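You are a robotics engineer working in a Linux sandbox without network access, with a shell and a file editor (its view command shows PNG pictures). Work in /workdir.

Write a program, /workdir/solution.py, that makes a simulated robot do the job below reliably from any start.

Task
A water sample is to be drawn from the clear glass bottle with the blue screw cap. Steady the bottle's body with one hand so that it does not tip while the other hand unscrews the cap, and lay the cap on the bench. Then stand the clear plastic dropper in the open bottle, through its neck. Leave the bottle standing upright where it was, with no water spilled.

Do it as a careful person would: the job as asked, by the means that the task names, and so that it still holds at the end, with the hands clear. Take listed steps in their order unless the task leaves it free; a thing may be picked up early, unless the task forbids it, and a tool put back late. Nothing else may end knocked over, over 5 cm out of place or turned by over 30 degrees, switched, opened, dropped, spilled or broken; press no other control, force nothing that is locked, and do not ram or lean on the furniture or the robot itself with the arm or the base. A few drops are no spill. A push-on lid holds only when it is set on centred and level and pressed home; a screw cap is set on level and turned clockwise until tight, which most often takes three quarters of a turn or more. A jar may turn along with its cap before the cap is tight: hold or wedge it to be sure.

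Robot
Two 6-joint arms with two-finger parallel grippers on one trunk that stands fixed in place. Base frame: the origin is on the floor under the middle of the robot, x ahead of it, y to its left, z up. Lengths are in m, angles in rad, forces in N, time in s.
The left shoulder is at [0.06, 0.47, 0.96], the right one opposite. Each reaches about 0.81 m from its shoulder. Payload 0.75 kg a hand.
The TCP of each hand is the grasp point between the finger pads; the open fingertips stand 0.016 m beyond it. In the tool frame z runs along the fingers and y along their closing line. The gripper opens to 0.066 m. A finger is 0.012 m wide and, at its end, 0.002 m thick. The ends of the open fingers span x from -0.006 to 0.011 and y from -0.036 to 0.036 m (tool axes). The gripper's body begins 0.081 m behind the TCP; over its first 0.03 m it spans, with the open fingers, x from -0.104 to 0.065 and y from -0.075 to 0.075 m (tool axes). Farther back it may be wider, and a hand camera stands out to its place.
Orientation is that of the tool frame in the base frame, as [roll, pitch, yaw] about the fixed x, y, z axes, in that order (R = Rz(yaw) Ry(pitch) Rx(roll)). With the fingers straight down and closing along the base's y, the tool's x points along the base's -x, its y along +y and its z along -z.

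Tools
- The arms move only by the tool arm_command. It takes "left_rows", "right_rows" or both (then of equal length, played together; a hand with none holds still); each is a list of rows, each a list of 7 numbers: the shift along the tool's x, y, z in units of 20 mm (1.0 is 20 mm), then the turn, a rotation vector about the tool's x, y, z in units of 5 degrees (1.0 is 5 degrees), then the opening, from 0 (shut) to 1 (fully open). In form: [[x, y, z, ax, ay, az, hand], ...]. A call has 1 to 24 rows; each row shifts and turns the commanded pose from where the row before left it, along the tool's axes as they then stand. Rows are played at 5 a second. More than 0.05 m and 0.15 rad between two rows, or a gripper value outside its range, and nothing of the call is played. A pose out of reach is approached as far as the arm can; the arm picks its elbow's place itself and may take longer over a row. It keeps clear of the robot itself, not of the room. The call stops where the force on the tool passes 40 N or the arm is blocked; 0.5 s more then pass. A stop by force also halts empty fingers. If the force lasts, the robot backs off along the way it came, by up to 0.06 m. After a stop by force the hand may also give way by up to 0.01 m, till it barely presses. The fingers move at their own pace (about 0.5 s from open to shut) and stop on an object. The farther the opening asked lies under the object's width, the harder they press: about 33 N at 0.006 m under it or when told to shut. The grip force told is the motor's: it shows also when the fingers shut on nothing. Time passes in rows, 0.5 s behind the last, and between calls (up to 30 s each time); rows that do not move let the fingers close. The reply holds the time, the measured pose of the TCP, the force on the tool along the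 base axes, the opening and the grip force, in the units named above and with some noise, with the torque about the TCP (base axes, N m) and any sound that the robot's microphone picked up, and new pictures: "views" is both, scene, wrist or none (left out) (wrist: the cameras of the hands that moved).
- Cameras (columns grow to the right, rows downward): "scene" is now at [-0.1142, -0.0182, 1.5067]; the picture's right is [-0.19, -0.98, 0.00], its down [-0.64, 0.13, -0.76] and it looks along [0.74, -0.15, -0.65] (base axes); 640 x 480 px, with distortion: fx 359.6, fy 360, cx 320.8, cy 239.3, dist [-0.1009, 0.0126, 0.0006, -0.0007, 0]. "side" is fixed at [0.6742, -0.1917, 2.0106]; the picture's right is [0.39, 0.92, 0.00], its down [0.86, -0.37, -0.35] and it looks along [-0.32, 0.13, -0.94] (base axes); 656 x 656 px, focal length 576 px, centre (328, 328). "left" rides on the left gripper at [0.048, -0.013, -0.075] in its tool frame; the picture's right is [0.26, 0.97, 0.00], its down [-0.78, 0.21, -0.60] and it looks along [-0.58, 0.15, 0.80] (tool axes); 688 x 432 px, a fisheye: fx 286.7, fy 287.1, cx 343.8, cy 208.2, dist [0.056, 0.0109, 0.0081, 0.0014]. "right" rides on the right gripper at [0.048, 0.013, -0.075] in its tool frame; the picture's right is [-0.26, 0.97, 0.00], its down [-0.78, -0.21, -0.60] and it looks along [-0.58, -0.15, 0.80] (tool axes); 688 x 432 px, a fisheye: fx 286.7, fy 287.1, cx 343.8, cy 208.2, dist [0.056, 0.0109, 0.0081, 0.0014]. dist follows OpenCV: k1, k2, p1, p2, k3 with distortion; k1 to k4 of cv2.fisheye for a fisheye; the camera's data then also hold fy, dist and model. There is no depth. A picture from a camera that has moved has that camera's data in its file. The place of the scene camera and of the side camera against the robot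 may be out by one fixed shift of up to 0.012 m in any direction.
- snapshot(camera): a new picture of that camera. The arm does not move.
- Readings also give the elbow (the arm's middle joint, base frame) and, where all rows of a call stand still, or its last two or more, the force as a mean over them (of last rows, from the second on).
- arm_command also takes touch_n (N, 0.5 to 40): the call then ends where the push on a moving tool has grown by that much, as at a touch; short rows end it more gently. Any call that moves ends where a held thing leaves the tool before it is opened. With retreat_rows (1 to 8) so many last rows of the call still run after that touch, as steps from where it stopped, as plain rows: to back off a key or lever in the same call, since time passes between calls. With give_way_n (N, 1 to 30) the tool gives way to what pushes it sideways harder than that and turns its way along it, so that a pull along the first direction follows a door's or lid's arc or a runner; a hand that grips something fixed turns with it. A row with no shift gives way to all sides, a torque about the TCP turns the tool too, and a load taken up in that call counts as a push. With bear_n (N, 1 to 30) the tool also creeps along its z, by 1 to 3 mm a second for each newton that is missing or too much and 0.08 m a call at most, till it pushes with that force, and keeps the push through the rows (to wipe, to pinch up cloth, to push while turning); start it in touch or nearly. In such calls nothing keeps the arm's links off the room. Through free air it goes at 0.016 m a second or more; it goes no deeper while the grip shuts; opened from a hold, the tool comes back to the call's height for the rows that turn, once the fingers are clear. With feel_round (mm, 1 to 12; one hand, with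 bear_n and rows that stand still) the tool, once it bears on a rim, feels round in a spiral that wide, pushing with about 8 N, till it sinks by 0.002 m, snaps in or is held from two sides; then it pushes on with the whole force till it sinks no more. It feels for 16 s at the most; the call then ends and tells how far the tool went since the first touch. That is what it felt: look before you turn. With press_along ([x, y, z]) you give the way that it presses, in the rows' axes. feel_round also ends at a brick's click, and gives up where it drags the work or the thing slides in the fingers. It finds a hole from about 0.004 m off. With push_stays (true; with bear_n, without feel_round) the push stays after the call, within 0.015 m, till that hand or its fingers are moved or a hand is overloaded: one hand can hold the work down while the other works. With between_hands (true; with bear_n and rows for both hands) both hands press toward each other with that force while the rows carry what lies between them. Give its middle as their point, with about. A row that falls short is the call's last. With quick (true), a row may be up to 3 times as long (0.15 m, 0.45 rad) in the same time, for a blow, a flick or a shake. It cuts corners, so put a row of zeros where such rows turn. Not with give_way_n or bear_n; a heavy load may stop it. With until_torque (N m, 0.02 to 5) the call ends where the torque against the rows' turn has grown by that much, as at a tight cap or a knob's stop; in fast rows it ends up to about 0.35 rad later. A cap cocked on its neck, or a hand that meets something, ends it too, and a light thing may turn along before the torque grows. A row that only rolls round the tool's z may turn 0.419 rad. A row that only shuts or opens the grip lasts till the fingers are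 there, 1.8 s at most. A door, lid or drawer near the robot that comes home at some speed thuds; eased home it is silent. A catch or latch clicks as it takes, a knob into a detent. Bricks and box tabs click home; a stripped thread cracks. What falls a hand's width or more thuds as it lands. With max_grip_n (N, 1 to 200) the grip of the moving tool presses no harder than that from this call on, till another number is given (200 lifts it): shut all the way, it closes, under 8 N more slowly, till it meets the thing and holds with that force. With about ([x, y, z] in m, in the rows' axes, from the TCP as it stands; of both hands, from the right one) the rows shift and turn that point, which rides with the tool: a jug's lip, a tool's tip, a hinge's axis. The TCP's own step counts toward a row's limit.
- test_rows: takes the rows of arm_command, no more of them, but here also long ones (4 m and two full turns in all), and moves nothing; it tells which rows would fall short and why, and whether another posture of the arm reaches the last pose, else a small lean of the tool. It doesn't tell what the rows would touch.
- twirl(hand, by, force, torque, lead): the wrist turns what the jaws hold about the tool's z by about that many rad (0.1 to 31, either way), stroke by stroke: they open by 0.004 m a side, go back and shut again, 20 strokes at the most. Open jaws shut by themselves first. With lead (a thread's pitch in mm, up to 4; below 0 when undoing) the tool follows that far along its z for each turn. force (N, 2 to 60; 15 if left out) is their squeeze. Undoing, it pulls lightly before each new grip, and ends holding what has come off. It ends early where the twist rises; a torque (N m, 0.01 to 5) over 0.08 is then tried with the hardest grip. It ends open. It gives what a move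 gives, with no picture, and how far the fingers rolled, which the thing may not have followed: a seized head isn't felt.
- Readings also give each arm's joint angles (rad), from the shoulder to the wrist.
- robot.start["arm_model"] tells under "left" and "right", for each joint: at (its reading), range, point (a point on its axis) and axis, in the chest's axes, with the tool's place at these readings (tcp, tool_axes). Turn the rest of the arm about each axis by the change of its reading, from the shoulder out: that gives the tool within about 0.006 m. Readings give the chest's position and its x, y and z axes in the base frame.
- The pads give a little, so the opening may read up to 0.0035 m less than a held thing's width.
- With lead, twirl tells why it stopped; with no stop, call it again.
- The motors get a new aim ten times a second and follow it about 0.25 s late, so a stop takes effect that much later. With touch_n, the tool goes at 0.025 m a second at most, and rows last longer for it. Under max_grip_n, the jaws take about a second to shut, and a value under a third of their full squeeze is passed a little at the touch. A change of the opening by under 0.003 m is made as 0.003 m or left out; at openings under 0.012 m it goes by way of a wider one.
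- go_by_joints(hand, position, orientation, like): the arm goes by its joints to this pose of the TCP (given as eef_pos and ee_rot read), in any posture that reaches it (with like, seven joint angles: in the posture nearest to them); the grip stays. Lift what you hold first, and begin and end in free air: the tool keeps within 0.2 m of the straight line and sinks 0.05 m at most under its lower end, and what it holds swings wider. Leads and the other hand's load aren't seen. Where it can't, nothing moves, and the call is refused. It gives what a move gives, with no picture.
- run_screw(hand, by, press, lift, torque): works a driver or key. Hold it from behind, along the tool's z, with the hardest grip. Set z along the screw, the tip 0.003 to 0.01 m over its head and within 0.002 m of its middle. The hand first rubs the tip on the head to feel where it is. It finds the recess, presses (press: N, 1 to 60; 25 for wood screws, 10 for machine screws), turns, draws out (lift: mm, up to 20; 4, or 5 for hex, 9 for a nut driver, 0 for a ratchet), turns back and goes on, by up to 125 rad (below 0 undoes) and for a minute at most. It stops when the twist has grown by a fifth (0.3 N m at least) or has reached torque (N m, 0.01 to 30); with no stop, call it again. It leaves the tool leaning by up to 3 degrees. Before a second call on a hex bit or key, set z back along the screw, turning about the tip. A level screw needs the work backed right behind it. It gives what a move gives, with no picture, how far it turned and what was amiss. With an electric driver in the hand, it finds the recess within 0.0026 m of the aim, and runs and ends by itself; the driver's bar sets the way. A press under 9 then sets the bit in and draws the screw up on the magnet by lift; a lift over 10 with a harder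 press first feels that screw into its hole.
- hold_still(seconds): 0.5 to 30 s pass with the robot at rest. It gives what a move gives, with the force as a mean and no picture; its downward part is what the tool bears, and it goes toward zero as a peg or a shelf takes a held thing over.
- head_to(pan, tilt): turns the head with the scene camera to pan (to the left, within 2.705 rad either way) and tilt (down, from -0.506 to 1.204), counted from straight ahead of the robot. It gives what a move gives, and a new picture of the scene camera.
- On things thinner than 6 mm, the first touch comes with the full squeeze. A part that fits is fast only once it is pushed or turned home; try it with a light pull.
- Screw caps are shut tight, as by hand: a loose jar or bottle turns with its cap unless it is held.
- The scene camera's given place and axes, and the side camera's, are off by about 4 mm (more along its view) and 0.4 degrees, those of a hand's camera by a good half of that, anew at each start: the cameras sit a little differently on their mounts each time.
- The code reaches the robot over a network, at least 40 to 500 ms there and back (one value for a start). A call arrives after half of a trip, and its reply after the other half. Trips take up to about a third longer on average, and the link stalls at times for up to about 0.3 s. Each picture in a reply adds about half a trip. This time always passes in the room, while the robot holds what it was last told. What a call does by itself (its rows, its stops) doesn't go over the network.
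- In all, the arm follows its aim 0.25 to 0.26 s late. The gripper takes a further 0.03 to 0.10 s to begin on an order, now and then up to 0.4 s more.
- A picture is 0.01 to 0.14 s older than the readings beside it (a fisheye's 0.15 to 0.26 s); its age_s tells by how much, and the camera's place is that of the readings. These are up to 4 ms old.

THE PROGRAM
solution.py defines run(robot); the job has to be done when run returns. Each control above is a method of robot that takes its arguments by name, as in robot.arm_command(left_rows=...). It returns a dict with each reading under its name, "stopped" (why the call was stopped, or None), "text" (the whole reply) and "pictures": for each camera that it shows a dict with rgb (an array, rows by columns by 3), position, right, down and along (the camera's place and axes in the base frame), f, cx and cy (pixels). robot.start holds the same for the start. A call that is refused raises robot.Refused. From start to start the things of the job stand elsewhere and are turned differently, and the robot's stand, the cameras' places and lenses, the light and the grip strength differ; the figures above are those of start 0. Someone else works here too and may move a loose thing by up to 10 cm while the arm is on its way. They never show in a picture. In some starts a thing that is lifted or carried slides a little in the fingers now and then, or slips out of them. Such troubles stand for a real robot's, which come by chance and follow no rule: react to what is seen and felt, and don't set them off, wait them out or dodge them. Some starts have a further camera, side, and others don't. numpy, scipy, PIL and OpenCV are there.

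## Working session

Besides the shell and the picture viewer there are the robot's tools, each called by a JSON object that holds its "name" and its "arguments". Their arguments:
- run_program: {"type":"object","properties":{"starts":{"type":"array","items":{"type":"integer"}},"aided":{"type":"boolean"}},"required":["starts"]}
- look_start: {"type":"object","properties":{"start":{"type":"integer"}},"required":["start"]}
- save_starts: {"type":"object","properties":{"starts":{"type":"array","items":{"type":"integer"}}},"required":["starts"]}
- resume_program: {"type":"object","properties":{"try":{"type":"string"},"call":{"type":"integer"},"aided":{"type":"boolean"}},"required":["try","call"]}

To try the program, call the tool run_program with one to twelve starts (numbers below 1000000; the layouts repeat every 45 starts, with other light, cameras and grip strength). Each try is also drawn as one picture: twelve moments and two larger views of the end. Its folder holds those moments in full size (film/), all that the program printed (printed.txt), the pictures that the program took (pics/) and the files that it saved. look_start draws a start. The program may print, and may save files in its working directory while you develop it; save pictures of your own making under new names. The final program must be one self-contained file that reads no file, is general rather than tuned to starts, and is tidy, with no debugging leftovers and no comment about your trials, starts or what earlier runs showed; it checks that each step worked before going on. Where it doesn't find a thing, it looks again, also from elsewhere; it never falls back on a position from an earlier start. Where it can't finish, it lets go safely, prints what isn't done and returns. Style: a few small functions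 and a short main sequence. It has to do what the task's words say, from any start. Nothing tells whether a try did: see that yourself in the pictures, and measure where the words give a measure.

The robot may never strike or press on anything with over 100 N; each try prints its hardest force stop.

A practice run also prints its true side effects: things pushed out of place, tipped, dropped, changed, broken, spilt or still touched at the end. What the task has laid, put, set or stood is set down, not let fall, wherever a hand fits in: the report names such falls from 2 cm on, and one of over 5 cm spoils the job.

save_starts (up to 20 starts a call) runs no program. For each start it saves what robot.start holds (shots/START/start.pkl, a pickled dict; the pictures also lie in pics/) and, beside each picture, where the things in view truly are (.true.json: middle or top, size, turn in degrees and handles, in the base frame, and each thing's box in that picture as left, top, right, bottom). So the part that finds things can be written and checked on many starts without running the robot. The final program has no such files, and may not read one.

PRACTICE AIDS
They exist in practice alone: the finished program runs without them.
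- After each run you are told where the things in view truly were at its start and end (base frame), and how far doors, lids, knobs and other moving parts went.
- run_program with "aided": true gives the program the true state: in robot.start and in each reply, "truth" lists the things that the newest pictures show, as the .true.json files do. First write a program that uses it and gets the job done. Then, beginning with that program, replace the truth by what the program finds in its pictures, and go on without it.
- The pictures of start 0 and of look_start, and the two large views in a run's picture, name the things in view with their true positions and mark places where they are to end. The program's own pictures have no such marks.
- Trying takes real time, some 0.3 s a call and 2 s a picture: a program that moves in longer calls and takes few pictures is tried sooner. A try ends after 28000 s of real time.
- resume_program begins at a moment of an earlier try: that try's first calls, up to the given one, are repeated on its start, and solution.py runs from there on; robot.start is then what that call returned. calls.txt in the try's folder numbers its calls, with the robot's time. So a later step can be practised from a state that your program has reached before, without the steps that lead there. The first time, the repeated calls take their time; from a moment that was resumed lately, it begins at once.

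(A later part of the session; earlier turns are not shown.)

```bash
cd /workdir; for n in 2 11 20 22 23 24 25 26 27 28 29 30; do echo "== $n"; grep -h "Trouble\|Not done\|STOP\|REACH\|GUARD\|BODY\|CARRIED\|PLAN\|TIP\|SEAT \|PICKED\|Traceback\|SOUND" runs/016_start$n/dbg.txt | cut -c1-200; done
```

```text
== 2
PLAN spot [ 0.43  -0.17   1.039] right left
CARRIED [ 0.429 -0.168  1.039] lab bottle [0.431, -0.181, 0.979] yaw 97.0 tilt 2;
BODY 0.0612 1.0113336567255402
PLAN cap [ 0.33 -0.07  0.91]
CARRIED [ 0.567 -0.107  1.039] lab bottle [0.566, -0.118, 0.978] yaw 97.0 tilt 1;
Trouble: the dropper is not in the hand.
PLAN fetch 3.3382483000120753 right (-0.055, 0.7, 0, 0)
PICKED right (-0.055, 0.7, 0, 0) 0.0116
PLAN lay (array([ 0.5  , -0.05 ,  0.916]), np.float64(0.5759586531581283))
PICKED right (-0.058, 0.35, 0, 0) 0.0116
      SEAT lean 0.35 pivot 11 yaw 0.0 aside 2
   GUARD True
      TIP [  0.   0. -51.] BULB [ 5.  8. 78.] dropper [0.572, -0.112, 1.072] yaw -123.0 tilt 86; lab bottle [0.569, -0.117, 0.978] yaw 96.0 tilt 0;
== 11
PLAN spot [ 0.41  -0.15   1.039] right left
CARRIED [ 0.41  -0.15   1.039] lab bottle [0.411, -0.156, 0.98] yaw 137.0 tilt 1;
BODY 0.0617 1.0086253076787997
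PLAN cap [ 0.51 -0.27  0.91]
[115] STOP arm_command stopped in row 10 (right hand): the held thing left the tool; the commanded pose is now th
Trouble: what the right hand held has slipped out.
CARRIED [ 0.586 -0.107  1.039] lab bottle [0.549, -0.13, 0.982] yaw 133.0 tilt 30;
PICKED right (-0.058, 0.17, 0, 0) 0.0118
      SEAT lean 0.17 pivot 2 yaw -0.5 aside 1
   GUARD True
      TIP [  2.   1. -48.] BULB [ 4.  5. 81.] dropper [0.52, -0.142, 1.075] yaw -116.0 tilt 88; lab bottle [0.517, -0.145, 0.978] yaw 140.0 tilt 0;
Trouble: the bottle does not stand where it was.
Trouble: the bottle does not stand where it was.
Trouble: the bottle does not stand where it was.
Trouble: the bottle does not stand where it was.
Not done: see the bottle upright in its place
== 20
PLAN spot [0.43  0.17  1.039] left right
CARRIED [0.43  0.171 1.039] lab bottle [0.433, 0.183, 0.979] yaw 135.0 tilt 1;
BODY 0.0643 1.0119110824803228
PLAN cap [0.35 0.05 0.91]
CARRIED [0.567 0.117 1.039] lab bottle [0.57, 0.126, 0.979] yaw 138.0 tilt 1;
PLAN fetch 0.05226505250303189 right (-0.055, 0.25, 0, 0)
PICKED right (-0.055, 0.25, 0, 0) 0.0117
PLAN lay (array([ 0.412, -0.036,  0.916]), np.float64(-0.15422817676209832))
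PICKED left (-0.058, 0.35, -0.15, 0) 0.0114
      SEAT lean 0.35 pivot 8 yaw 0.5 aside -1
   GUARD True
      TIP [ -1.   4. -53.] BULB [ 2. -4. 76.] dropper [0.573, 0.124, 1.07] yaw 109.0 tilt 86; lab bottle [0.572, 0.125, 0.978] yaw 138.0 tilt 0;
== 22
PLAN spot [ 0.35  -0.09   1.039] left left
CARRIED [ 0.35  -0.091  1.039] lab bottle [0.344, -0.089, 0.979] yaw -68.0 tilt 1;
BODY 0.0636 1.0073474065420855
PLAN cap [ 0.47 -0.15  0.91]
CARRIED [0.568 0.093 1.039] lab bottle [0.563, 0.093, 0.98] yaw -42.0 tilt 1;
PICKED left (-0.058, 0.17, 0, 0) 0.0116
      SEAT lean 0.17 pivot 0 yaw -0.5 aside 0
   GUARD True
      TIP [ -5.   4. -48.] BULB [-0. -4. 81.] dropper [0.562, 0.092, 1.075] yaw 119.0 tilt 86; lab bottle [0.564, 0.093, 0.978] yaw -42.0 tilt 0;
== 23
PLAN spot [0.35  0.09  1.039] right right
CARRIED [0.351 0.09  1.039] lab bottle [0.351, 0.079, 0.978] yaw -1.0 tilt 1;
BODY 0.0637 1.012776080481389
PLAN cap [0.39 0.22 0.91]
CARRIED [0.401 0.028 1.039] lab bottle [0.401, 0.017, 0.978] yaw -14.0 tilt 0;
Trouble: the dropper is not in the hand.
PICKED right (-0.058, 0.17, 0, 0) 0.0118
      SEAT lean 0.17 pivot 4 yaw 0.5 aside -1
   GUARD True
      TIP [ -0.   9. -54.] BULB [ 3.  4. 75.] dropper [0.402, 0.024, 1.069] yaw 122.0 tilt 87; lab bottle [0.4, 0.018, 0.978] yaw -14.0 tilt 0;
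== 24
PLAN spot [0.37  0.11  1.039] right right
[29] STOP arm_command stopped in row 3 (right hand): the force on the tool passed its limit at 45 N (the reading
CARRIED [0.368 0.109 1.039] lab bottle [0.385, 0.097, 0.978] yaw -35.0 tilt 0;
BODY 0.0657 1.0130510358001048
PLAN cap [0.46 0.24 0.91]
Trouble: the bottle's neck is not in the hand.
CARRIED [0.499 0.085 1.039] lab bottle [0.514, 0.076, 0.979] yaw -51.0 tilt 2;
PICKED right (-0.058, 0.0, 0, 0) 0.0117
      SEAT lean 0.00 pivot 9 yaw 0.0 aside 1
   GUARD True
      TIP [  3.   8. -49.] BULB [ 3.  6. 80.] dropper [0.517, 0.085, 1.074] yaw 98.0 tilt 91; lab bottle [0.514, 0.078, 0.978] yaw -51.0 tilt 0;
== 25
PLAN spot [ 0.38  -0.12   1.039] left left
CARRIED [ 0.38  -0.12   1.039] lab bottle [0.376, -0.117, 0.978] yaw 98.0 tilt 1;
BODY 0.064 1.0152278773215648
PLAN cap [0.31 0.   0.91]
CARRIED [ 0.478 -0.104  1.039] lab bottle [0.474, -0.098, 0.986] yaw 105.0 tilt 3;
PLAN fetch 0.07327633904316402 left (-0.055, 0.25, 0, 3.141592653589793)
PICKED left (-0.055, 0.25, 0, 3.141592653589793) 0.0118
PLAN lay (array([0.42 , 0.112, 0.916]), np.float64(1.368485456349056))
PICKED right (-0.058, 0.52, 0, 0) 0.0118
      SEAT lean 0.52 pivot 1 yaw 1.0 aside 2
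   GUARD False
      TIP [ 62.  25. -28.] BULB [-42. -13.  39.] dropper [0.537, -0.074, 1.058] yaw 20.0 tilt 149; lab bottle [0.537, -0.076, 0.978] yaw 111.0 tilt 49;
Trouble: the bottle is not where it was seen.
[184] STOP arm_command stopped in row 8 (right hand): the held thing left the tool; the commanded pose is now the
Trouble: what the right hand held has slipped out.
Trouble: the bottle is not in sight.
Trouble: the bottle is not in sight.
Not done: stand the dropper in the bottle; see the bottle upright in its place
== 26
PLAN spot [ 0.44  -0.18   1.039] right left
CARRIED [ 0.442 -0.182  1.039] lab bottle [0.452, -0.189, 0.978] yaw -141.0 tilt 0;
[55] REACH ["left hand out of reach, approached as far as the arm can: row 1 (row 1: the arm can't take that pose from this posture; short by 0.0 m and 0.052 rad)"]
BODY 0.0644 1.0090146188960278
PLAN cap [ 0.54 -0.27  0.91]
[85] REACH ["left hand out of reach, approached as far as the arm can: row 1 (row 1: the arm can't take that pose from this posture; short by 0.0 m and 0.07 rad)"]
[120] STOP arm_command stopped in row 8 (right hand): the held thing left the tool; the commanded pose is now the
Trouble: what the right hand held has slipped out.
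CARRIED [ 0.596 -0.123  1.039] lab bottle [0.602, -0.129, 0.979] yaw 178.0 tilt 2;
PLAN fetch 0.19051370699072492 left (-0.055, 0.7, 0, 3.141592653589793)
PICKED left (-0.055, 0.7, 0, 3.141592653589793) 0.0118
PLAN lay (array([ 0.414, -0.032,  0.916]), np.float64(2.0099800957108704))
Trouble: the dropper is not in the hand.
PICKED right (-0.058, 0.17, 0, 0) 0.0118
      SEAT lean 0.17 pivot 5 yaw 0.0 aside 2
   GUARD False
      TIP [ 13.  21. -41.] BULB [-11. -11.  83.] dropper [0.617, -0.106, 1.079] yaw 54.0 tilt 108; lab bottle [0.618, -0.108, 0.983] yaw 176.0 tilt 19;
      SEAT lean 0.17 pivot 18 yaw 0.0 aside 1
   GUARD True
      TIP [  1.   4. -52.] BULB [ 3.  6. 77.] dropper [0.606, -0.122, 1.071] yaw -135.0 tilt 89; lab bottle [0.604, -0.127, 0.978] yaw 178.0 tilt 0;
== 27
PLAN spot [ 0.35  -0.09   1.039] left left
CARRIED [ 0.349 -0.09   1.039] lab bottle [0.356, -0.077, 0.979] yaw 130.0 tilt 1;
BODY 0.0644 1.0120194408278136
PLAN cap [ 0.47 -0.14  0.91]
CARRIED [0.557 0.142 1.039] lab bottle [0.56, 0.156, 0.979] yaw 159.0 tilt 3;
PICKED left (-0.058, 0.17, 0, 0) 0.0118
      SEAT lean 0.17 pivot 2 yaw 0.0 aside 0
   GUARD True
      TIP [  2.   4. -49.] BULB [ 3. -1. 80.] dropper [0.565, 0.154, 1.074] yaw 103.0 tilt 88; lab bottle [0.562, 0.153, 0.978] yaw 159.0 tilt 0;
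== 28
PLAN spot [ 0.44  -0.18   1.039] right left
CARRIED [ 0.441 -0.181  1.039] lab bottle [0.437, -0.189, 0.978] yaw 158.0 tilt 1;
BODY 0.064 1.0047835226539166
PLAN cap [ 0.5  -0.37  0.91]
CARRIED [ 0.639 -0.207  1.039] lab bottle [0.638, -0.213, 0.978] yaw 148.0 tilt 1;
Trouble: the dropper is not in the hand.
PICKED right (-0.058, 0.17, 0, 0) 0.0118
      SEAT lean 0.17 pivot -1 yaw -1.5 aside 1
   GUARD True
      TIP [  2.   6. -53.] BULB [ 2.  1. 76.] dropper [0.642, -0.21, 1.07] yaw 92.0 tilt 88; lab bottle [0.64, -0.213, 0.978] yaw 148.0 tilt 0;
== 29
PLAN spot [ 0.43  -0.19   1.039] right left
CARRIED [ 0.429 -0.188  1.039] lab bottle [0.426, -0.194, 0.978] yaw 69.0 tilt 0;
BODY 0.064 1.0104849272699516
PLAN cap [ 0.33 -0.09  0.91]
PICKED right (-0.058, 0.7, 0, 0) 0.0113
      SEAT lean 0.70 pivot 1 yaw 0.0 aside 2
   GUARD True
      TIP [ -0.  10. -40.] BULB [ 7. 10. 89.] dropper [0.429, -0.184, 1.083] yaw -177.0 tilt 87; lab bottle [0.425, -0.194, 0.978] yaw 70.0 tilt 1;
== 30
PLAN spot [ 0.35  -0.09   1.039] left left
[27] STOP arm_command stopped in row 3 (left hand): the force on the tool passed its limit at 40 N (the readings
[30] STOP arm_command stopped in row 2 (left hand): the force on the tool passed its limit at 40 N (the readings
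[32] STOP arm_command stopped in row 3 (left hand): the force on the tool passed its limit at 40 N (the readings
[34] STOP arm_command stopped in row 3 (left hand): the force on the tool passed its limit at 41 N (the readings
[35] STOP arm_command stopped in row 5 (left hand): the force on the tool passed its limit at 40 N (the readings
Trouble: the left arm is blocked.
CARRIED [ 0.349 -0.087  1.039] lab bottle [0.341, -0.085, 0.979] yaw 171.0 tilt 0;
BODY 0.0633 1.0090136833765404
PLAN cap [ 0.47 -0.2   0.91]
CARRIED [ 0.513 -0.022  1.039] lab bottle [0.507, -0.023, 0.979] yaw -174.0 tilt 2;
PLAN fetch 0.14390774540870588 right (-0.055, 0.5, 0, 3.141592653589793)
PICKED right (-0.055, 0.5, 0, 3.141592653589793) 0.0115
PLAN lay (array([0.356, 0.012, 0.916]), np.float64(4.098672286269283))
PICKED left (-0.058, 0.17, 0, 0) 0.0115
      SEAT lean 0.17 pivot 7 yaw 0.0 aside 1
   GUARD True
      TIP [ -5.   3. -46.] BULB [ 0. -0. 83.] dropper [0.507, -0.023, 1.077] yaw 149.0 tilt 87; lab bottle [0.509, -0.024, 0.978] yaw -174.0 tilt 0;
```

```bash
cd /workdir; sed -n '/PLAN cap/,/PICKED/p' runs/016_start11/dbg.txt | cut -c1-230
```

```text
PLAN cap [ 0.51 -0.27  0.91]
[79]      ~~ cap [0.411, -0.157, 1.055] -> [0.411, -0.157, 1.08] -82.0 1
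[79] r mv [ 0.405 -0.153  1.091] err [-0.3 -0.1 -4.7] [-0.2  0.2 -0.2] w 0.0458 F [-17 -16 -13] b [ -7 -18  -4   4  -3  -7] t 144.1
[80]      ~~ cap [0.411, -0.157, 1.08] -> [0.33, -0.232, 1.111] -75.0 1
[80] r mv [ 0.324 -0.228  1.121] err [-0.5 -1.2  5.9] [ 0.6 -0.5  0.2] w 0.0458 F [12 12 10] b [-4 -9  4  1 -7 -2] t 146.9
[81]   l grip 0.066 -> 0.0659
[82] l mv [ 0.416 -0.15   1.028] err [-0.7  0.2 -6. ] [ 0.5  0.3 -0.1] w 0.0659 F [ 0  0 -9] b [ -1 -26  -8  13  -5 -12] t 150.5
[83] l mv [ 0.389 -0.104  1.038] err [-1.  -1.3  3.8] [-0.4 -0.  -0.3] w 0.0659 F [ 11 -18  -4] b [ -1 -24  -2  -1  -7   3] t 153.1
[84] l mv [ 0.36  -0.049  1.132] err [0.1 1.5 2.4] [-0.3 -0.5 -0. ] w 0.0659 F [-10  17  -9] b [ -1 -14 -13  -1   4   1] t 155.8
[85] l travel [0.294 0.468 1.162]  w 0.0659 F [10 -2  8] b [-2 -4  1  6 -5  0] t 160.7
      dq [  1. -11. -14.  -7.   9.   0.]
[86]      ~~ cap [0.329, -0.233, 1.111] -> [0.477, -0.291, 1.084] -93.0 2
[86] r mv [ 0.473 -0.288  1.095] err [ 1.3 -1.2 -5. ] [-0.2  0.6  0.2] w 0.0458 F [-21  -8 -13] b [ -1 -16  -2   1  -4   5] t 163.7
[87]      ~~ cap [0.477, -0.291, 1.084] -> [0.514, -0.27, 0.959] -94.0 1
[88] r mv [ 0.51  -0.27   0.968] err [-0.2 -0.5 -1.8] [-0.1  0.3  0.1] w 0.0458 F [-7 -3  1] b [ -3 -16  -1   1  -7   1] t 167.3
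[89]      ~~ cap [0.515, -0.273, 0.957] -> [0.516, -0.273, 0.931] -94.0 1
[89] r mv [ 0.511 -0.271  0.941] err [ 0.9 -1.  -0.6] [-0.2  0.1 -0.3] w 0.0458 F [2 1 5] b [ -3 -21   4   1 -12  -4] t 168.9
[90] r mv [ 0.51  -0.27   0.938] err [-0.   0.2  0.1] [ 0.1 -0.   0.2] w 0.0458 F [22  9  1] b [ -3 -21   4   1 -12  -4] t 170.2
[91] r mv [ 0.509 -0.269  0.934] err [-0.9  0.9 -1.4] [ 0.  -0.3  0.2] w 0.0458 F [-10  -5   1] b [ -3 -21   4   1 -12  -4] t 171.5
[92] r mv [ 0.51  -0.269  0.934] err [-0.4  0.8  1.1] [ 0.1 -0.   0.1] w 0.0458 F [-19  -7  -2] b [ -3 -21   4   1 -12  -4] t 172.6
[93] r mv [ 0.51  -0.27   0.934] err [0.3 0.5 3.3] [ 0.5 -0.5  0.1] w 0.0458 F [11  6 16] b [ -3 -21   4   1 -12  -4] t 173.9
[95]   r grip 0.070 -> 0.0657
[96] r mv [ 0.51  -0.269  0.968] err [-0.3  0.7 -1.6] [ 0.2 -0.4  0.4] w 0.0657 F [-1 -1 -8] b [ -3 -15 -11   0   6   1] t 178.2
[97] r mv [ 0.471 -0.289  1.103] err [-0.4 -1.7  3. ] [ 0.  -0.2 -0.4] w 0.0657 F [-2  1 -9] b [ -3 -11  -7   0   1  -3] t 181.2
[98]   r grip 0.066 -> 0.0657
[99] r travel [ 0.29  -0.47   1.165]  w 0.0657 F [11  2  9] b [ 0  9 -7 -2 -3  1] t 185.8
      dq [ -3. -19.  -0.   2.   4.  -4.]
   locate 0.59 [ 0.415 -0.147  1.037]
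[101] r travel [ 0.343 -0.21   1.163]  w 0.0657 F [ -8  -9 -10] b [ -6 -13  -1   7  -7  -2] t 189.8
      dq [ 6. 22. -6. -9.  5.  3.]
   locate 0.76 [ 0.408 -0.15   1.039]
[102]   bottle [ 0.408 -0.15   1.039] mount [0.599 0.707 1.164] shift 2.0 twist [ 0.6  1.9 -1.2] lab bottle [0.412, -0.157, 0.978] yaw 137.0 tilt 0;
[104] r mv [ 0.336 -0.216  1.093] err [ 2.2  0.7 -7.2] [-0.5  0.8 -0.2] w 0.0657 F [-4  0  3] b [ -6 -10  -1  12  -7 -15] t 194.1
   locate 0.34 [ 0.41  -0.152  1.041]
[105]   bottle [ 0.41  -0.152  1.039] mount [0.599 0.707 1.164] shift 0.5 twist [ 0.5  2.1 -0.8] lab bottle [0.412, -0.157, 0.978] yaw 137.0 tilt 0;
[107] r mv [ 0.363 -0.19   1.025] err [-2.1  1.7 -0.7] [-0.1  0.2  0.6] w 0.0657 F [2 3 8] b [ -7  -7  -1  -3 -16   3] t 198.4
[109]   r grip 0.066 -> 0.0657
[111] r mv [ 0.404 -0.154  1.039] err [-1.4  0.9  4.9] [ 0.3 -0.6 -0.2] w 0.0657 F [  1  -1 -11] b [-6 -2 -3 -7 -9 13] t 204.2
[112]   r grip 0.000 -> 0.034
[113]      ~~ lab bottle [0.411, -0.156, 0.979] -> [0.41, -0.157, 0.989] 137.0 2
[114] r mv [ 0.404 -0.154  1.059] err [-0.4 -0.2  0.8] [-0.   0.3  0.4] w 0.034 F [  0   3 -16] b [ -3  -9  -7   6 -20  -5] t 208.7
[115]      ~~ lab bottle [0.41, -0.157, 0.998] -> [0.444, -0.15, 0.978] 135.0 0
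[115] STOP arm_command stopped in row 10 (right hand): the held thing left the tool; the commanded pose is now th
Trouble: what the right hand held has slipped out.
[116]   r grip 0.066 -> 0.0657
[117] r mv [ 0.41  -0.181  1.046] err [ 2.1 -1.2 12.2] [ 1.6 -1.6 -0.1] w 0.0657 F [10  9 -4] b [  4   3   0  15   1 -14] t 216.1
[118] r mv [ 0.36  -0.214  1.125] err [-1.7  3.6 -4.9] [-0.2  0.5  0.9] w 0.0657 F [-8 -7 -9] b [ 0 -5 -6 -2  5  5] t 218.9
[119] r travel [ 0.292 -0.472  1.158]  w 0.0657 F [-10   0 -12] b [ 15  -7  -7 -15   4  11] t 223.6
      dq [-16.   2.   2.  14.   1.  -6.]
   locate 0.59 [ 0.447 -0.139  1.038]
[121] r travel [ 0.365 -0.202  1.169]  w 0.0657 F [-8 -8 -9] b [ -7 -11   0   5  -3   1] t 227.8
      dq [ 22.   4.  -7. -20.   7.  10.]
   locate 0.77 [ 0.436 -0.147  1.038]
[122]   bottle [ 0.436 -0.147  1.039] mount [0.599 0.707 1.164] shift 1.5 twist [ 0.2  2.6 -1.3] lab bottle [0.443, -0.15, 0.978] yaw 134.0 tilt 0;
[124] r mv [ 0.36  -0.21   1.093] err [ 0.9  1.5 -7.2] [-0.9  0.7  0.3] w 0.0657 F [-8 -5 -5] b [-6 -8 -5 -1  0  5] t 231.9
   locate 0.39 [ 0.443 -0.144  1.04 ]
[125]   bottle [ 0.443 -0.144  1.039] mount [0.599 0.707 1.164] shift 1.0 twist [ 0.8  2.2 -0.9] lab bottle [0.443, -0.15, 0.978] yaw 134.0 tilt 0;
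[127] r mv [ 0.396 -0.181  1.025] err [-1.1  1.6 -0.9] [ 0.1 -0.2  0.5] w 0.0657 F [2 1 7] b [ -1 -12   5   8   1  -5] t 236.3
[129]   r grip 0.066 -> 0.0657
[131] r mv [ 0.438 -0.147  1.034] err [-0.9  0.6 -0.1] [ 0.3  0.2 -0.1] w 0.0657 F [-9 -9  1] b [-4 -7 -2  1 -3 -6] t 242.0
[132]   r grip 0.000 -> 0.0338
[133]      ~~ lab bottle [0.443, -0.149, 0.978] -> [0.443, -0.151, 0.992] 135.0 1
[134] r mv [ 0.439 -0.146  1.052] err [ 0.3  0.5 -0.5] [-0.4 -0.   0.1] w 0.0338 F [  1   0 -15] b [ -1 -13  -6   5  -4  -7] t 246.2
[135]      ~~ lab bottle [0.443, -0.15, 0.996] -> [0.482, -0.139, 0.979] 134.0 2
[137] r mv [ 0.486 -0.133  1.056] err [-0.2  1.4  3.5] [ 0.4 -0.2  0.3] w 0.0315 F [0 4 8] b [ -6  -7   6  15   8 -15] t 251.7
[138]      ~~ lab bottle [0.482, -0.14, 0.979] -> [0.509, -0.135, 0.983] 134.0 19
[140] r mv [ 0.536 -0.122  1.055] err [0.9 0.1 2.4] [ 0.3 -0.1 -0.1] w 0.0312 F [ 6  8 12] b [-13   1  16  -3   2 -15] t 257.2
[141]      ~~ lab bottle [0.512, -0.138, 0.983] -> [0.546, -0.136, 0.982] 131.0 34
[143] r mv [ 0.583 -0.111  1.049] err [ 0.3 -0.8 -3.6] [-0.4  0.   0. ] w 0.0308 F [-2 -3 -8] b [ -2 -11  -5  12  -1  12] t 262.9
[146] r mv [ 0.584 -0.111  1.049] err [ 1.1 -0.5  2.4] [ 0.1 -0.2 -0.4] w 0.0308 F [ 2 -1  6] b [  2  -8   7 -10   2  15] t 266.4
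[147] r mv [ 0.583 -0.11   1.049] err [-0.1  0.1  6.6] [ 0.  -0.6  0.2] w 0.0308 F [ 5  4 11] b [  2  -8   7 -10   2  15] t 267.6
CARRIED [ 0.586 -0.107  1.039] lab bottle [0.549, -0.13, 0.982] yaw 133.0 tilt 30;
[149]   r grip 0.066 -> 0.0657
[150]      ~~ lab bottle [0.552, -0.136, 0.982] -> [0.517, -0.145, 0.978] 140.0 0
[150] r mv [ 0.535 -0.139  1.031] err [-1.4  1.5 -2.6] [-0.2  0.2  0.3] w 0.0657 F [15  9 -4] b [  2 -11   5  -4   1  11] t 272.6
[151] r mv [ 0.486 -0.174  1.127] err [-1.5  0.5 -2.6] [-0.2  0.1 -0.1] w 0.0657 F [-12  -8  -7] b [-3 -9 -4  5  5  2] t 275.4
[152] r travel [ 0.291 -0.472  1.16 ]  w 0.0657 F [0 0 3] b [10 -5 -5 -9  4 14] t 280.2
      dq [-13.  -4.   1.  14.   1. -12.]
   locate 0.17 [ 0.594 -0.095  1.038]
   locate 0.58 [ 0.521 -0.135  1.038]
   dropper score 0.66
[154]   dropper (array([0.356, 0.062, 0.916]), 33) dropper [0.358, 0.05, 0.917] yaw 34.0 tilt 0;
[155] r travel [ 0.294 -0.038  1.097]  w 0.0657 F [ -8 -17  -8] b [-7 -7 -7  9  0 -6] t 291.3
      dq [ 17.   3.   3. -19.   4.  20.]
   dropper score 0.69
[156]   dropper (array([0.356, 0.06 , 0.916]), 33) dropper [0.358, 0.05, 0.917] yaw 34.0 tilt 0;
[157] r travel [ 0.276 -0.034  1.096]  w 0.0657 F [ -5 -14  -7] b [ -8 -16   8  13  -8   3] t 295.4
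      dq [  1.   9. -16.  -4.   8.  -9.]
[159] r mv [0.298 0.022 0.985] err [ 0.3 -0.4  0.2] [-0.3  0.1 -0.1] w 0.0657 F [-10 -22  -7] b [ -7 -14  -3  13  -2  -5] t 299.5
   dropper score 0.75
[160]   dropper (array([0.35 , 0.056, 0.916]), 34) dropper [0.358, 0.05, 0.917] yaw 34.0 tilt 0;
[161]   r grip 0.036 -> 0.0357
[164] r mv [0.3   0.023 0.939] err [-0.7  0.5  1. ] [-0.3  0.3  0.4] w 0.0357 F [ -8 -21  -4] b [ -6 -20   6  11  -6   1] t 306.3
[165] r mv [0.3   0.023 0.933] err [-0.3  0.1 -1.3] [ 0.  -0.1  0.1] w 0.0357 F [11 25  1] b [ -6 -20   6  11  -6   1] t 307.6
[166] r mv [0.302 0.023 0.932] err [ 1.7 -0.1  0.5] [ 0.4 -0.3 -0.3] w 0.0357 F [2 7 5] b [ -6 -20   6  11  -6   1] t 308.9
[167] r mv [0.302 0.022 0.93 ] err [ 1.3 -0.8  1.2] [ 0.1 -0.1 -0.4] w 0.0357 F [ -5 -13  -1] b [ -6 -20   6  11  -6   1] t 310.2
[168] r mv [0.302 0.022 0.928] err [ 1.  -0.6  1.2] [ 0.2 -0.1 -0.3] w 0.0353 F [ 5 11 13] b [ -6 -20   6  11  -6   1] t 311.5
[169] r mv [0.302 0.022 0.928] err [ 1.  -0.4  3.7] [ 0.3 -0.3  0. ] w 0.0352 F [ 5 11 15] b [ -6 -20   6  11  -6   1] t 312.6
[171]   r grip 0.000 -> 0.0118
[172]      ~~ dropper [0.358, 0.05, 0.917] -> [0.356, 0.049, 0.959] 33.0 1
[172] r mv [0.3   0.021 0.97 ] err [-0.4 -1.4  4.3] [ 0.2 -0.2  0. ] w 0.0118 F [-2 -6 -9] b [-6 -9  1 12 -7  2] t 317.1
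PICKED right (-0.058, 0.17, 0, 0) 0.0118
```

```bash
cd /workdir; sed -n '/PLAN lay/,/not in sight/p' runs/016_start25/dbg.txt | cut -c1-230
```

```text
PLAN lay (array([0.42 , 0.112, 0.916]), np.float64(1.368485456349056))
[114]      ~~ dropper [0.442, 0.141, 0.951] -> [0.417, 0.135, 0.972] 79.0 1
[115] l mv [0.413 0.074 0.984] err [ 0.9 -1.1  0.4] [-0.2 -0.5 -0.3] w 0.0118 F [-7  7 -1] b [ -1 -16  -4  -9  -1  -5] t 217.1
[116]      ~~ dropper [0.42, 0.132, 0.971] -> [0.415, 0.118, 0.926] 79.0 1
[117] l mv [0.409 0.06  0.939] err [-0.4 -0.5  1.1] [0.1 0.  0. ] w 0.0118 F [  9 -10   0] b [  4 -17   6 -12 -14   4] t 220.6
[118] l mv [0.411 0.061 0.933] err [ 1.4  0.3 -0.8] [ 0.1  0.1 -0.1] w 0.0118 F [ 4 -4  6] b [  4 -17   6 -12 -14   4] t 221.9
[119] l mv [0.41 0.06 0.93] err [ 0.8 -0.2 -1.6] [-0.2  0.   0.2] w 0.0118 F [ 19 -17   2] b [  4 -17   6 -12 -14   4] t 223.2
[120] l mv [0.409 0.061 0.929] err [-0.3  0.4  0.6] [-0.2  0.   0.2] w 0.0118 F [ 18 -17   3] b [  4 -17   6 -12 -14   4] t 224.3
[121] l mv [0.41  0.06  0.929] err [ 0.8 -0.4  3.1] [-0.5 -0.3  0.3] w 0.0118 F [-6  6  5] b [  4 -17   6 -12 -14   4] t 225.7
[123]   l grip 0.036 -> 0.0358
[124] l mv [0.414 0.076 0.981] err [ 1.8  0.6 -3.3] [0.1 0.1 0.2] w 0.0358 F [-3  3 -9] b [  1 -23   5 -11 -10   4] t 231.2
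[125] l mv [0.362 0.114 1.101] err [-1.7 -0.1  4.9] [-0.2  0.1 -0.1] w 0.0358 F [-2  2 -9] b [  2 -21  18  -8 -23   6] t 234.2
[126]   l grip 0.066 -> 0.0658
[127] l travel [0.301 0.467 1.161]  w 0.0658 F [12 -1  9] b [-10  -4  10   4  -6 -11] t 239.9
      dq [ 13. -17.   8. -12. -17.  18.]
   dropper score 0.52
[128]   dropper (array([0.426, 0.126, 0.916]), 81) dropper [0.417, 0.118, 0.917] yaw 79.0 tilt 0;
[129] r travel [ 0.345 -0.011  1.089]  w 0.066 F [-10 -18  -8] b [ -4 -21   4  10 -14   6] t 246.8
      dq [ -3.  27. -11.  -8.  14.  -9.]
   dropper score 0.40
[130]   dropper (array([0.53 , 0.03 , 0.916]), 0) dropper [0.417, 0.118, 0.917] yaw 79.0 tilt 0;
[131] r travel [ 0.291 -0.46   1.164]  w 0.066 F [12  0 10] b [ 3  6 -1 -3 -2  2] t 253.0
      dq [ -7. -26.   5.  13. -11.   3.]
[132] r travel [ 0.425 -0.081  1.087]  w 0.066 F [-14 -14  -8] b [  0 -16  -6   6  -1   5] t 257.2
      dq [ 3. 21.  5. -8. -1. -3.]
   dropper score 0.70
[133]   dropper (array([0.416, 0.124, 0.916]), 78) dropper [0.417, 0.118, 0.917] yaw 79.0 tilt 0;
[134] r travel [ 0.292 -0.462  1.164]  w 0.066 F [12  1 10] b [  4   8 -11   0   9   3] t 262.8
      dq [ -4. -24.   5.   6. -11.   2.]
[135] r travel [ 0.334 -0.009  1.09 ]  w 0.066 F [ -9 -16  -8] b [ -4 -17   2  13 -10   0] t 267.4
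      dq [  7.  26. -13. -13.  19.   3.]
   dropper score 0.66
[136]   dropper (array([0.418, 0.126, 0.916]), 81) dropper [0.417, 0.118, 0.917] yaw 79.0 tilt 0;
[137] r travel [0.371 0.006 1.093]  w 0.066 F [-17 -20 -12] b [ -4 -20   0  15  -3  -3] t 272.2
      dq [ 1.  2.  2. -2. -6.  3.]
[139] r mv [0.402 0.036 0.976] err [-1.3  1.1 -0.7] [-0.1  0.2 -0. ] w 0.066 F [-17 -21  -6] b [ -3 -18  -8  14   1  -1] t 276.6
   dropper score 0.73
[140]   dropper (array([0.416, 0.124, 0.916]), 79) dropper [0.417, 0.118, 0.917] yaw 79.0 tilt 0;
[141]   r grip 0.036 -> 0.036
[142] r mv [0.405 0.062 0.937] err [ 1.2 -0.4  0.2] [0.1 0.3 0.2] w 0.036 F [ -9 -13   0] b [  2 -21  -2   6  -5   7] t 280.7
[143] r mv [0.404 0.064 0.936] err [-0.5  1.1  3.7] [ 0.1  0.  -0.3] w 0.036 F [15 19  3] b [  2 -21  -2   6  -5   7] t 282.0
[145]   r grip 0.000 -> 0.0118
[146]      ~~ dropper [0.417, 0.118, 0.918] -> [0.417, 0.116, 0.941] 78.0 1
[146] r mv [0.403 0.062 0.96 ] err [-0.7 -0.6 -4.5] [-0.5  0.2 -0.4] w 0.0118 F [ 0  1 -8] b [  0 -25  -7  13  -4  -3] t 286.4
PICKED right (-0.058, 0.52, 0, 0) 0.0118
[147]      ~~ dropper [0.417, 0.116, 0.941] -> [0.376, 0.06, 1.078] 79.0 1
[147] r mv [0.366 0.005 1.096] err [-0.4  1.6  1.7] [ 0.2 -0.   0.3] w 0.0118 F [ 0 -1 -9] b [ -1 -30   7  10 -10   0] t 289.7
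[148]      ~~ dropper [0.376, 0.06, 1.078] -> [0.449, -0.085, 1.238] 109.0 87
[149]      ~~ dropper [0.449, -0.085, 1.238] -> [0.502, -0.092, 1.174] 95.0 91
[149] r travel [ 0.487 -0.104  1.234]  w 0.0118 F [-2 -2  5] b [ -2 -16  -8   5   5   2] t 297.1
      dq [  1. -13.  15.   5. -15.  -2.]
[150]      ~~ dropper [0.502, -0.092, 1.174] -> [0.516, -0.132, 1.173] 108.0 90
[151] r mv [ 0.505 -0.142  1.23 ] err [ 1.6 -0.8 -0.4] [ 0.5 -0.2 -0.4] w 0.0118 F [-8 -7 -4] b [ -2  -8 -16   4   7  -4] t 300.2
      SEAT1 swing 28 yaw 3.0 score 13
   locate 0.84 [ 0.481 -0.095  1.04 ]
[153]      ~~ dropper [0.52, -0.131, 1.171] -> [0.512, -0.151, 1.171] 158.0 90
[154] r mv [ 0.495 -0.155  1.23 ] err [-0.4 -1.3 -0.9] [-0.3 -0.1  0. ] w 0.0118 F [14 16 12] b [ -4  -7 -16  11   7  -4] t 304.8
      SEAT1 swing 25 yaw 3.5 score 14
   locate 0.44 [ 0.481 -0.095  1.036]
[156]      ~~ dropper [0.511, -0.153, 1.168] -> [0.502, -0.124, 1.166] -177.0 89
[157] r mv [ 0.485 -0.125  1.23 ] err [ 0.4  0.7 -0.3] [ 0.   0.1 -0.2] w 0.0118 F [16 15 12] b [ -2 -17  -5   6  -3  -1] t 310.0
      SEAT1 swing 17 yaw 6.0 score 22
   locate 0.83 [ 0.48  -0.095  1.039]
      SEAT lean 0.52 pivot 1 yaw 1.0 aside 2
[159]      ~~ dropper [0.501, -0.123, 1.169] -> [0.486, -0.094, 1.148] 156.0 88
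[160] r mv [ 0.472 -0.096  1.21 ] err [-0.5  0.7  0.7] [ 0.3 -0.3 -0.2] w 0.0118 F [ -7 -10  -5] b [ -4 -11  -9   7   3  -3] t 315.9
[162]      ~~ dropper [0.487, -0.093, 1.147] -> [0.487, -0.098, 1.123] 89.0 92
[163]      ~~ lab bottle [0.48, -0.1, 0.978] -> [0.537, -0.076, 0.978] 111.0 49
[163]      ~~ dropper [0.487, -0.098, 1.123] -> [0.537, -0.074, 1.058] 20.0 149
[163] r mv [ 0.475 -0.091  1.089] err [  2.5   4.9 -46.6] [-3.8  3.8 -0.1] w 0.0116 F [2 0 5] b [  0 -19   2   5  -1   0] t 323.1
   locate 0.08 [ 0.48  -0.097  1.04 ]
   GUARD False
      TIP [ 62.  25. -28.] BULB [-42. -13.  39.] dropper [0.537, -0.074, 1.058] yaw 20.0 tilt 149; lab bottle [0.537, -0.076, 0.978] yaw 111.0 tilt 49;
[165]      ~~ lab bottle [0.537, -0.076, 0.978] -> [0.559, -0.04, 0.945] 118.0 90
[165]      ~~ dropper [0.537, -0.074, 1.058] -> [0.537, -0.074, 1.206] 22.0 155
[165] r mv [ 0.472 -0.098  1.229] err [ 0.2 -1.4 -2.3] [-0.2  0.3 -0.2] w 0.0115 F [-12 -16 -14] b [  0 -16  -6   5  -2  -2] t 327.9
[166]      ~~ dropper [0.537, -0.074, 1.206] -> [0.55, -0.11, 1.213] 22.0 157
[167] r mv [ 0.489 -0.136  1.23 ] err [ 1.  -1.  -0.8] [ 0.  -0.   0.2] w 0.0115 F [14 16 12] b [  1 -17  -3  -6  -1  10] t 330.7
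      SEAT1 swing 30 yaw -4.0 score 40
   locate 0.21 [ 0.517 -0.106  1.042]
[169]      ~~ dropper [0.553, -0.113, 1.209] -> [0.56, -0.133, 1.212] 22.0 156
[170] r mv [ 0.495 -0.155  1.231] err [ 0.2 -1.2  0.6] [ 0.4  0.  -0.4] w 0.0115 F [15 14 12] b [  2 -17   5  -3  -7   3] t 335.1
      SEAT1 swing 55 yaw 3.5 score 7
   locate 0.22 [ 0.512 -0.093  1.036]
[172]      ~~ dropper [0.56, -0.134, 1.21] -> [0.547, -0.104, 1.206] 22.0 156
[173] r mv [ 0.484 -0.126  1.23 ] err [-0.3  0.3 -0.6] [-0.2  0.1 -0.1] w 0.0115 F [10 11  7] b [ -1 -21   8  -6 -16   4] t 340.2
      SEAT1 swing 32 yaw -3.0 score 31
   locate 0.27 [ 0.513 -0.097  1.035]
[175]      ~~ dropper [0.548, -0.105, 1.208] -> [0.538, -0.076, 1.21] 22.0 156
[175] r mv [ 0.473 -0.098  1.231] err [ 0.4 -0.2  0.7] [-0.3 -0.3  0.3] w 0.0115 F [-11 -15 -13] b [  0 -19   7  -8 -13  15] t 343.9
      SEAT1 swing 35 yaw -3.0 score 29
   locate 0.29 [ 0.503 -0.071  1.036]
[177]      ~~ dropper [0.537, -0.076, 1.21] -> [0.554, -0.123, 1.211] 22.0 157
[178] r mv [ 0.492 -0.145  1.23 ] err [ 1.  -0.4 -0.6] [-0.  -0.3  0.3] w 0.0115 F [-12 -10 -10] b [ -1 -13  -4  -4  -1   5] t 348.7
      SEAT1 swing 28 yaw -6.0 score 25
   locate 0.21 [ 0.485 -0.107  1.036]
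[180]      ~~ dropper [0.557, -0.123, 1.209] -> [0.548, -0.105, 1.206] 21.0 156
[180] r mv [ 0.483 -0.126  1.23 ] err [-0.3 -0.2 -1.2] [-0.   0.3 -0.3] w 0.0115 F [-12 -14 -13] b [ -3 -14  -3   0  -8  -2] t 351.5
      SEAT1 swing 32 yaw -2.5 score 40
   locate 0.28 [ 0.513 -0.098  1.04 ]
Trouble: the bottle is not where it was seen.
[182]      ~~ dropper [0.548, -0.105, 1.206] -> [0.409, -0.031, 1.153] 50.0 68
[183]      ~~ dropper [0.409, -0.031, 1.153] -> [0.374, 0.014, 1.021] 78.0 68
[183] r travel [0.368 0.004 1.094]  w 0.0115 F [-15 -20 -12] b [ -3 -21   5   7  -8   2] t 361.1
      dq [-1.  7. -8. -7.  0. -4.]
[184]      ~~ dropper [0.374, 0.014, 1.021] -> [0.364, -0.063, 0.917] 64.0 18
[184] STOP arm_command stopped in row 8 (right hand): the held thing left the tool; the commanded pose is now the
Trouble: what the right hand held has slipped out.
[185]   r grip 0.066 -> 0.066
[186] r mv [0.391 0.025 1.09 ] err [ -5.4  -3.9 -29.9] [-3.3  3.3 -0. ] w 0.066 F [-11 -15  -7] b [ -3 -25  40   1 -20  -7] t 369.6
[187] r travel [ 0.287 -0.463  1.153]  w 0.066 F [12  0  9] b [ 15  21 -23 -15  10  15] t 374.7
      dq [-37. -46.  63.  28. -30. -29.]
   locate 0.16 [ 0.519 -0.066  1.038]
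   locate 0.27 [ 0.305 -0.005  1.037]
   locate 0.17 [ 0.53  -0.057  1.04 ]
   locate 0.25 [0.305 0.004 1.037]
   locate 0.17 [ 0.527 -0.057  1.04 ]
   locate 0.28 [ 0.305 -0.002  1.038]
   locate 0.18 [ 0.529 -0.06   1.041]
   locate 0.27 [ 0.305 -0.005  1.038]
Trouble: the bottle is not in sight.
```

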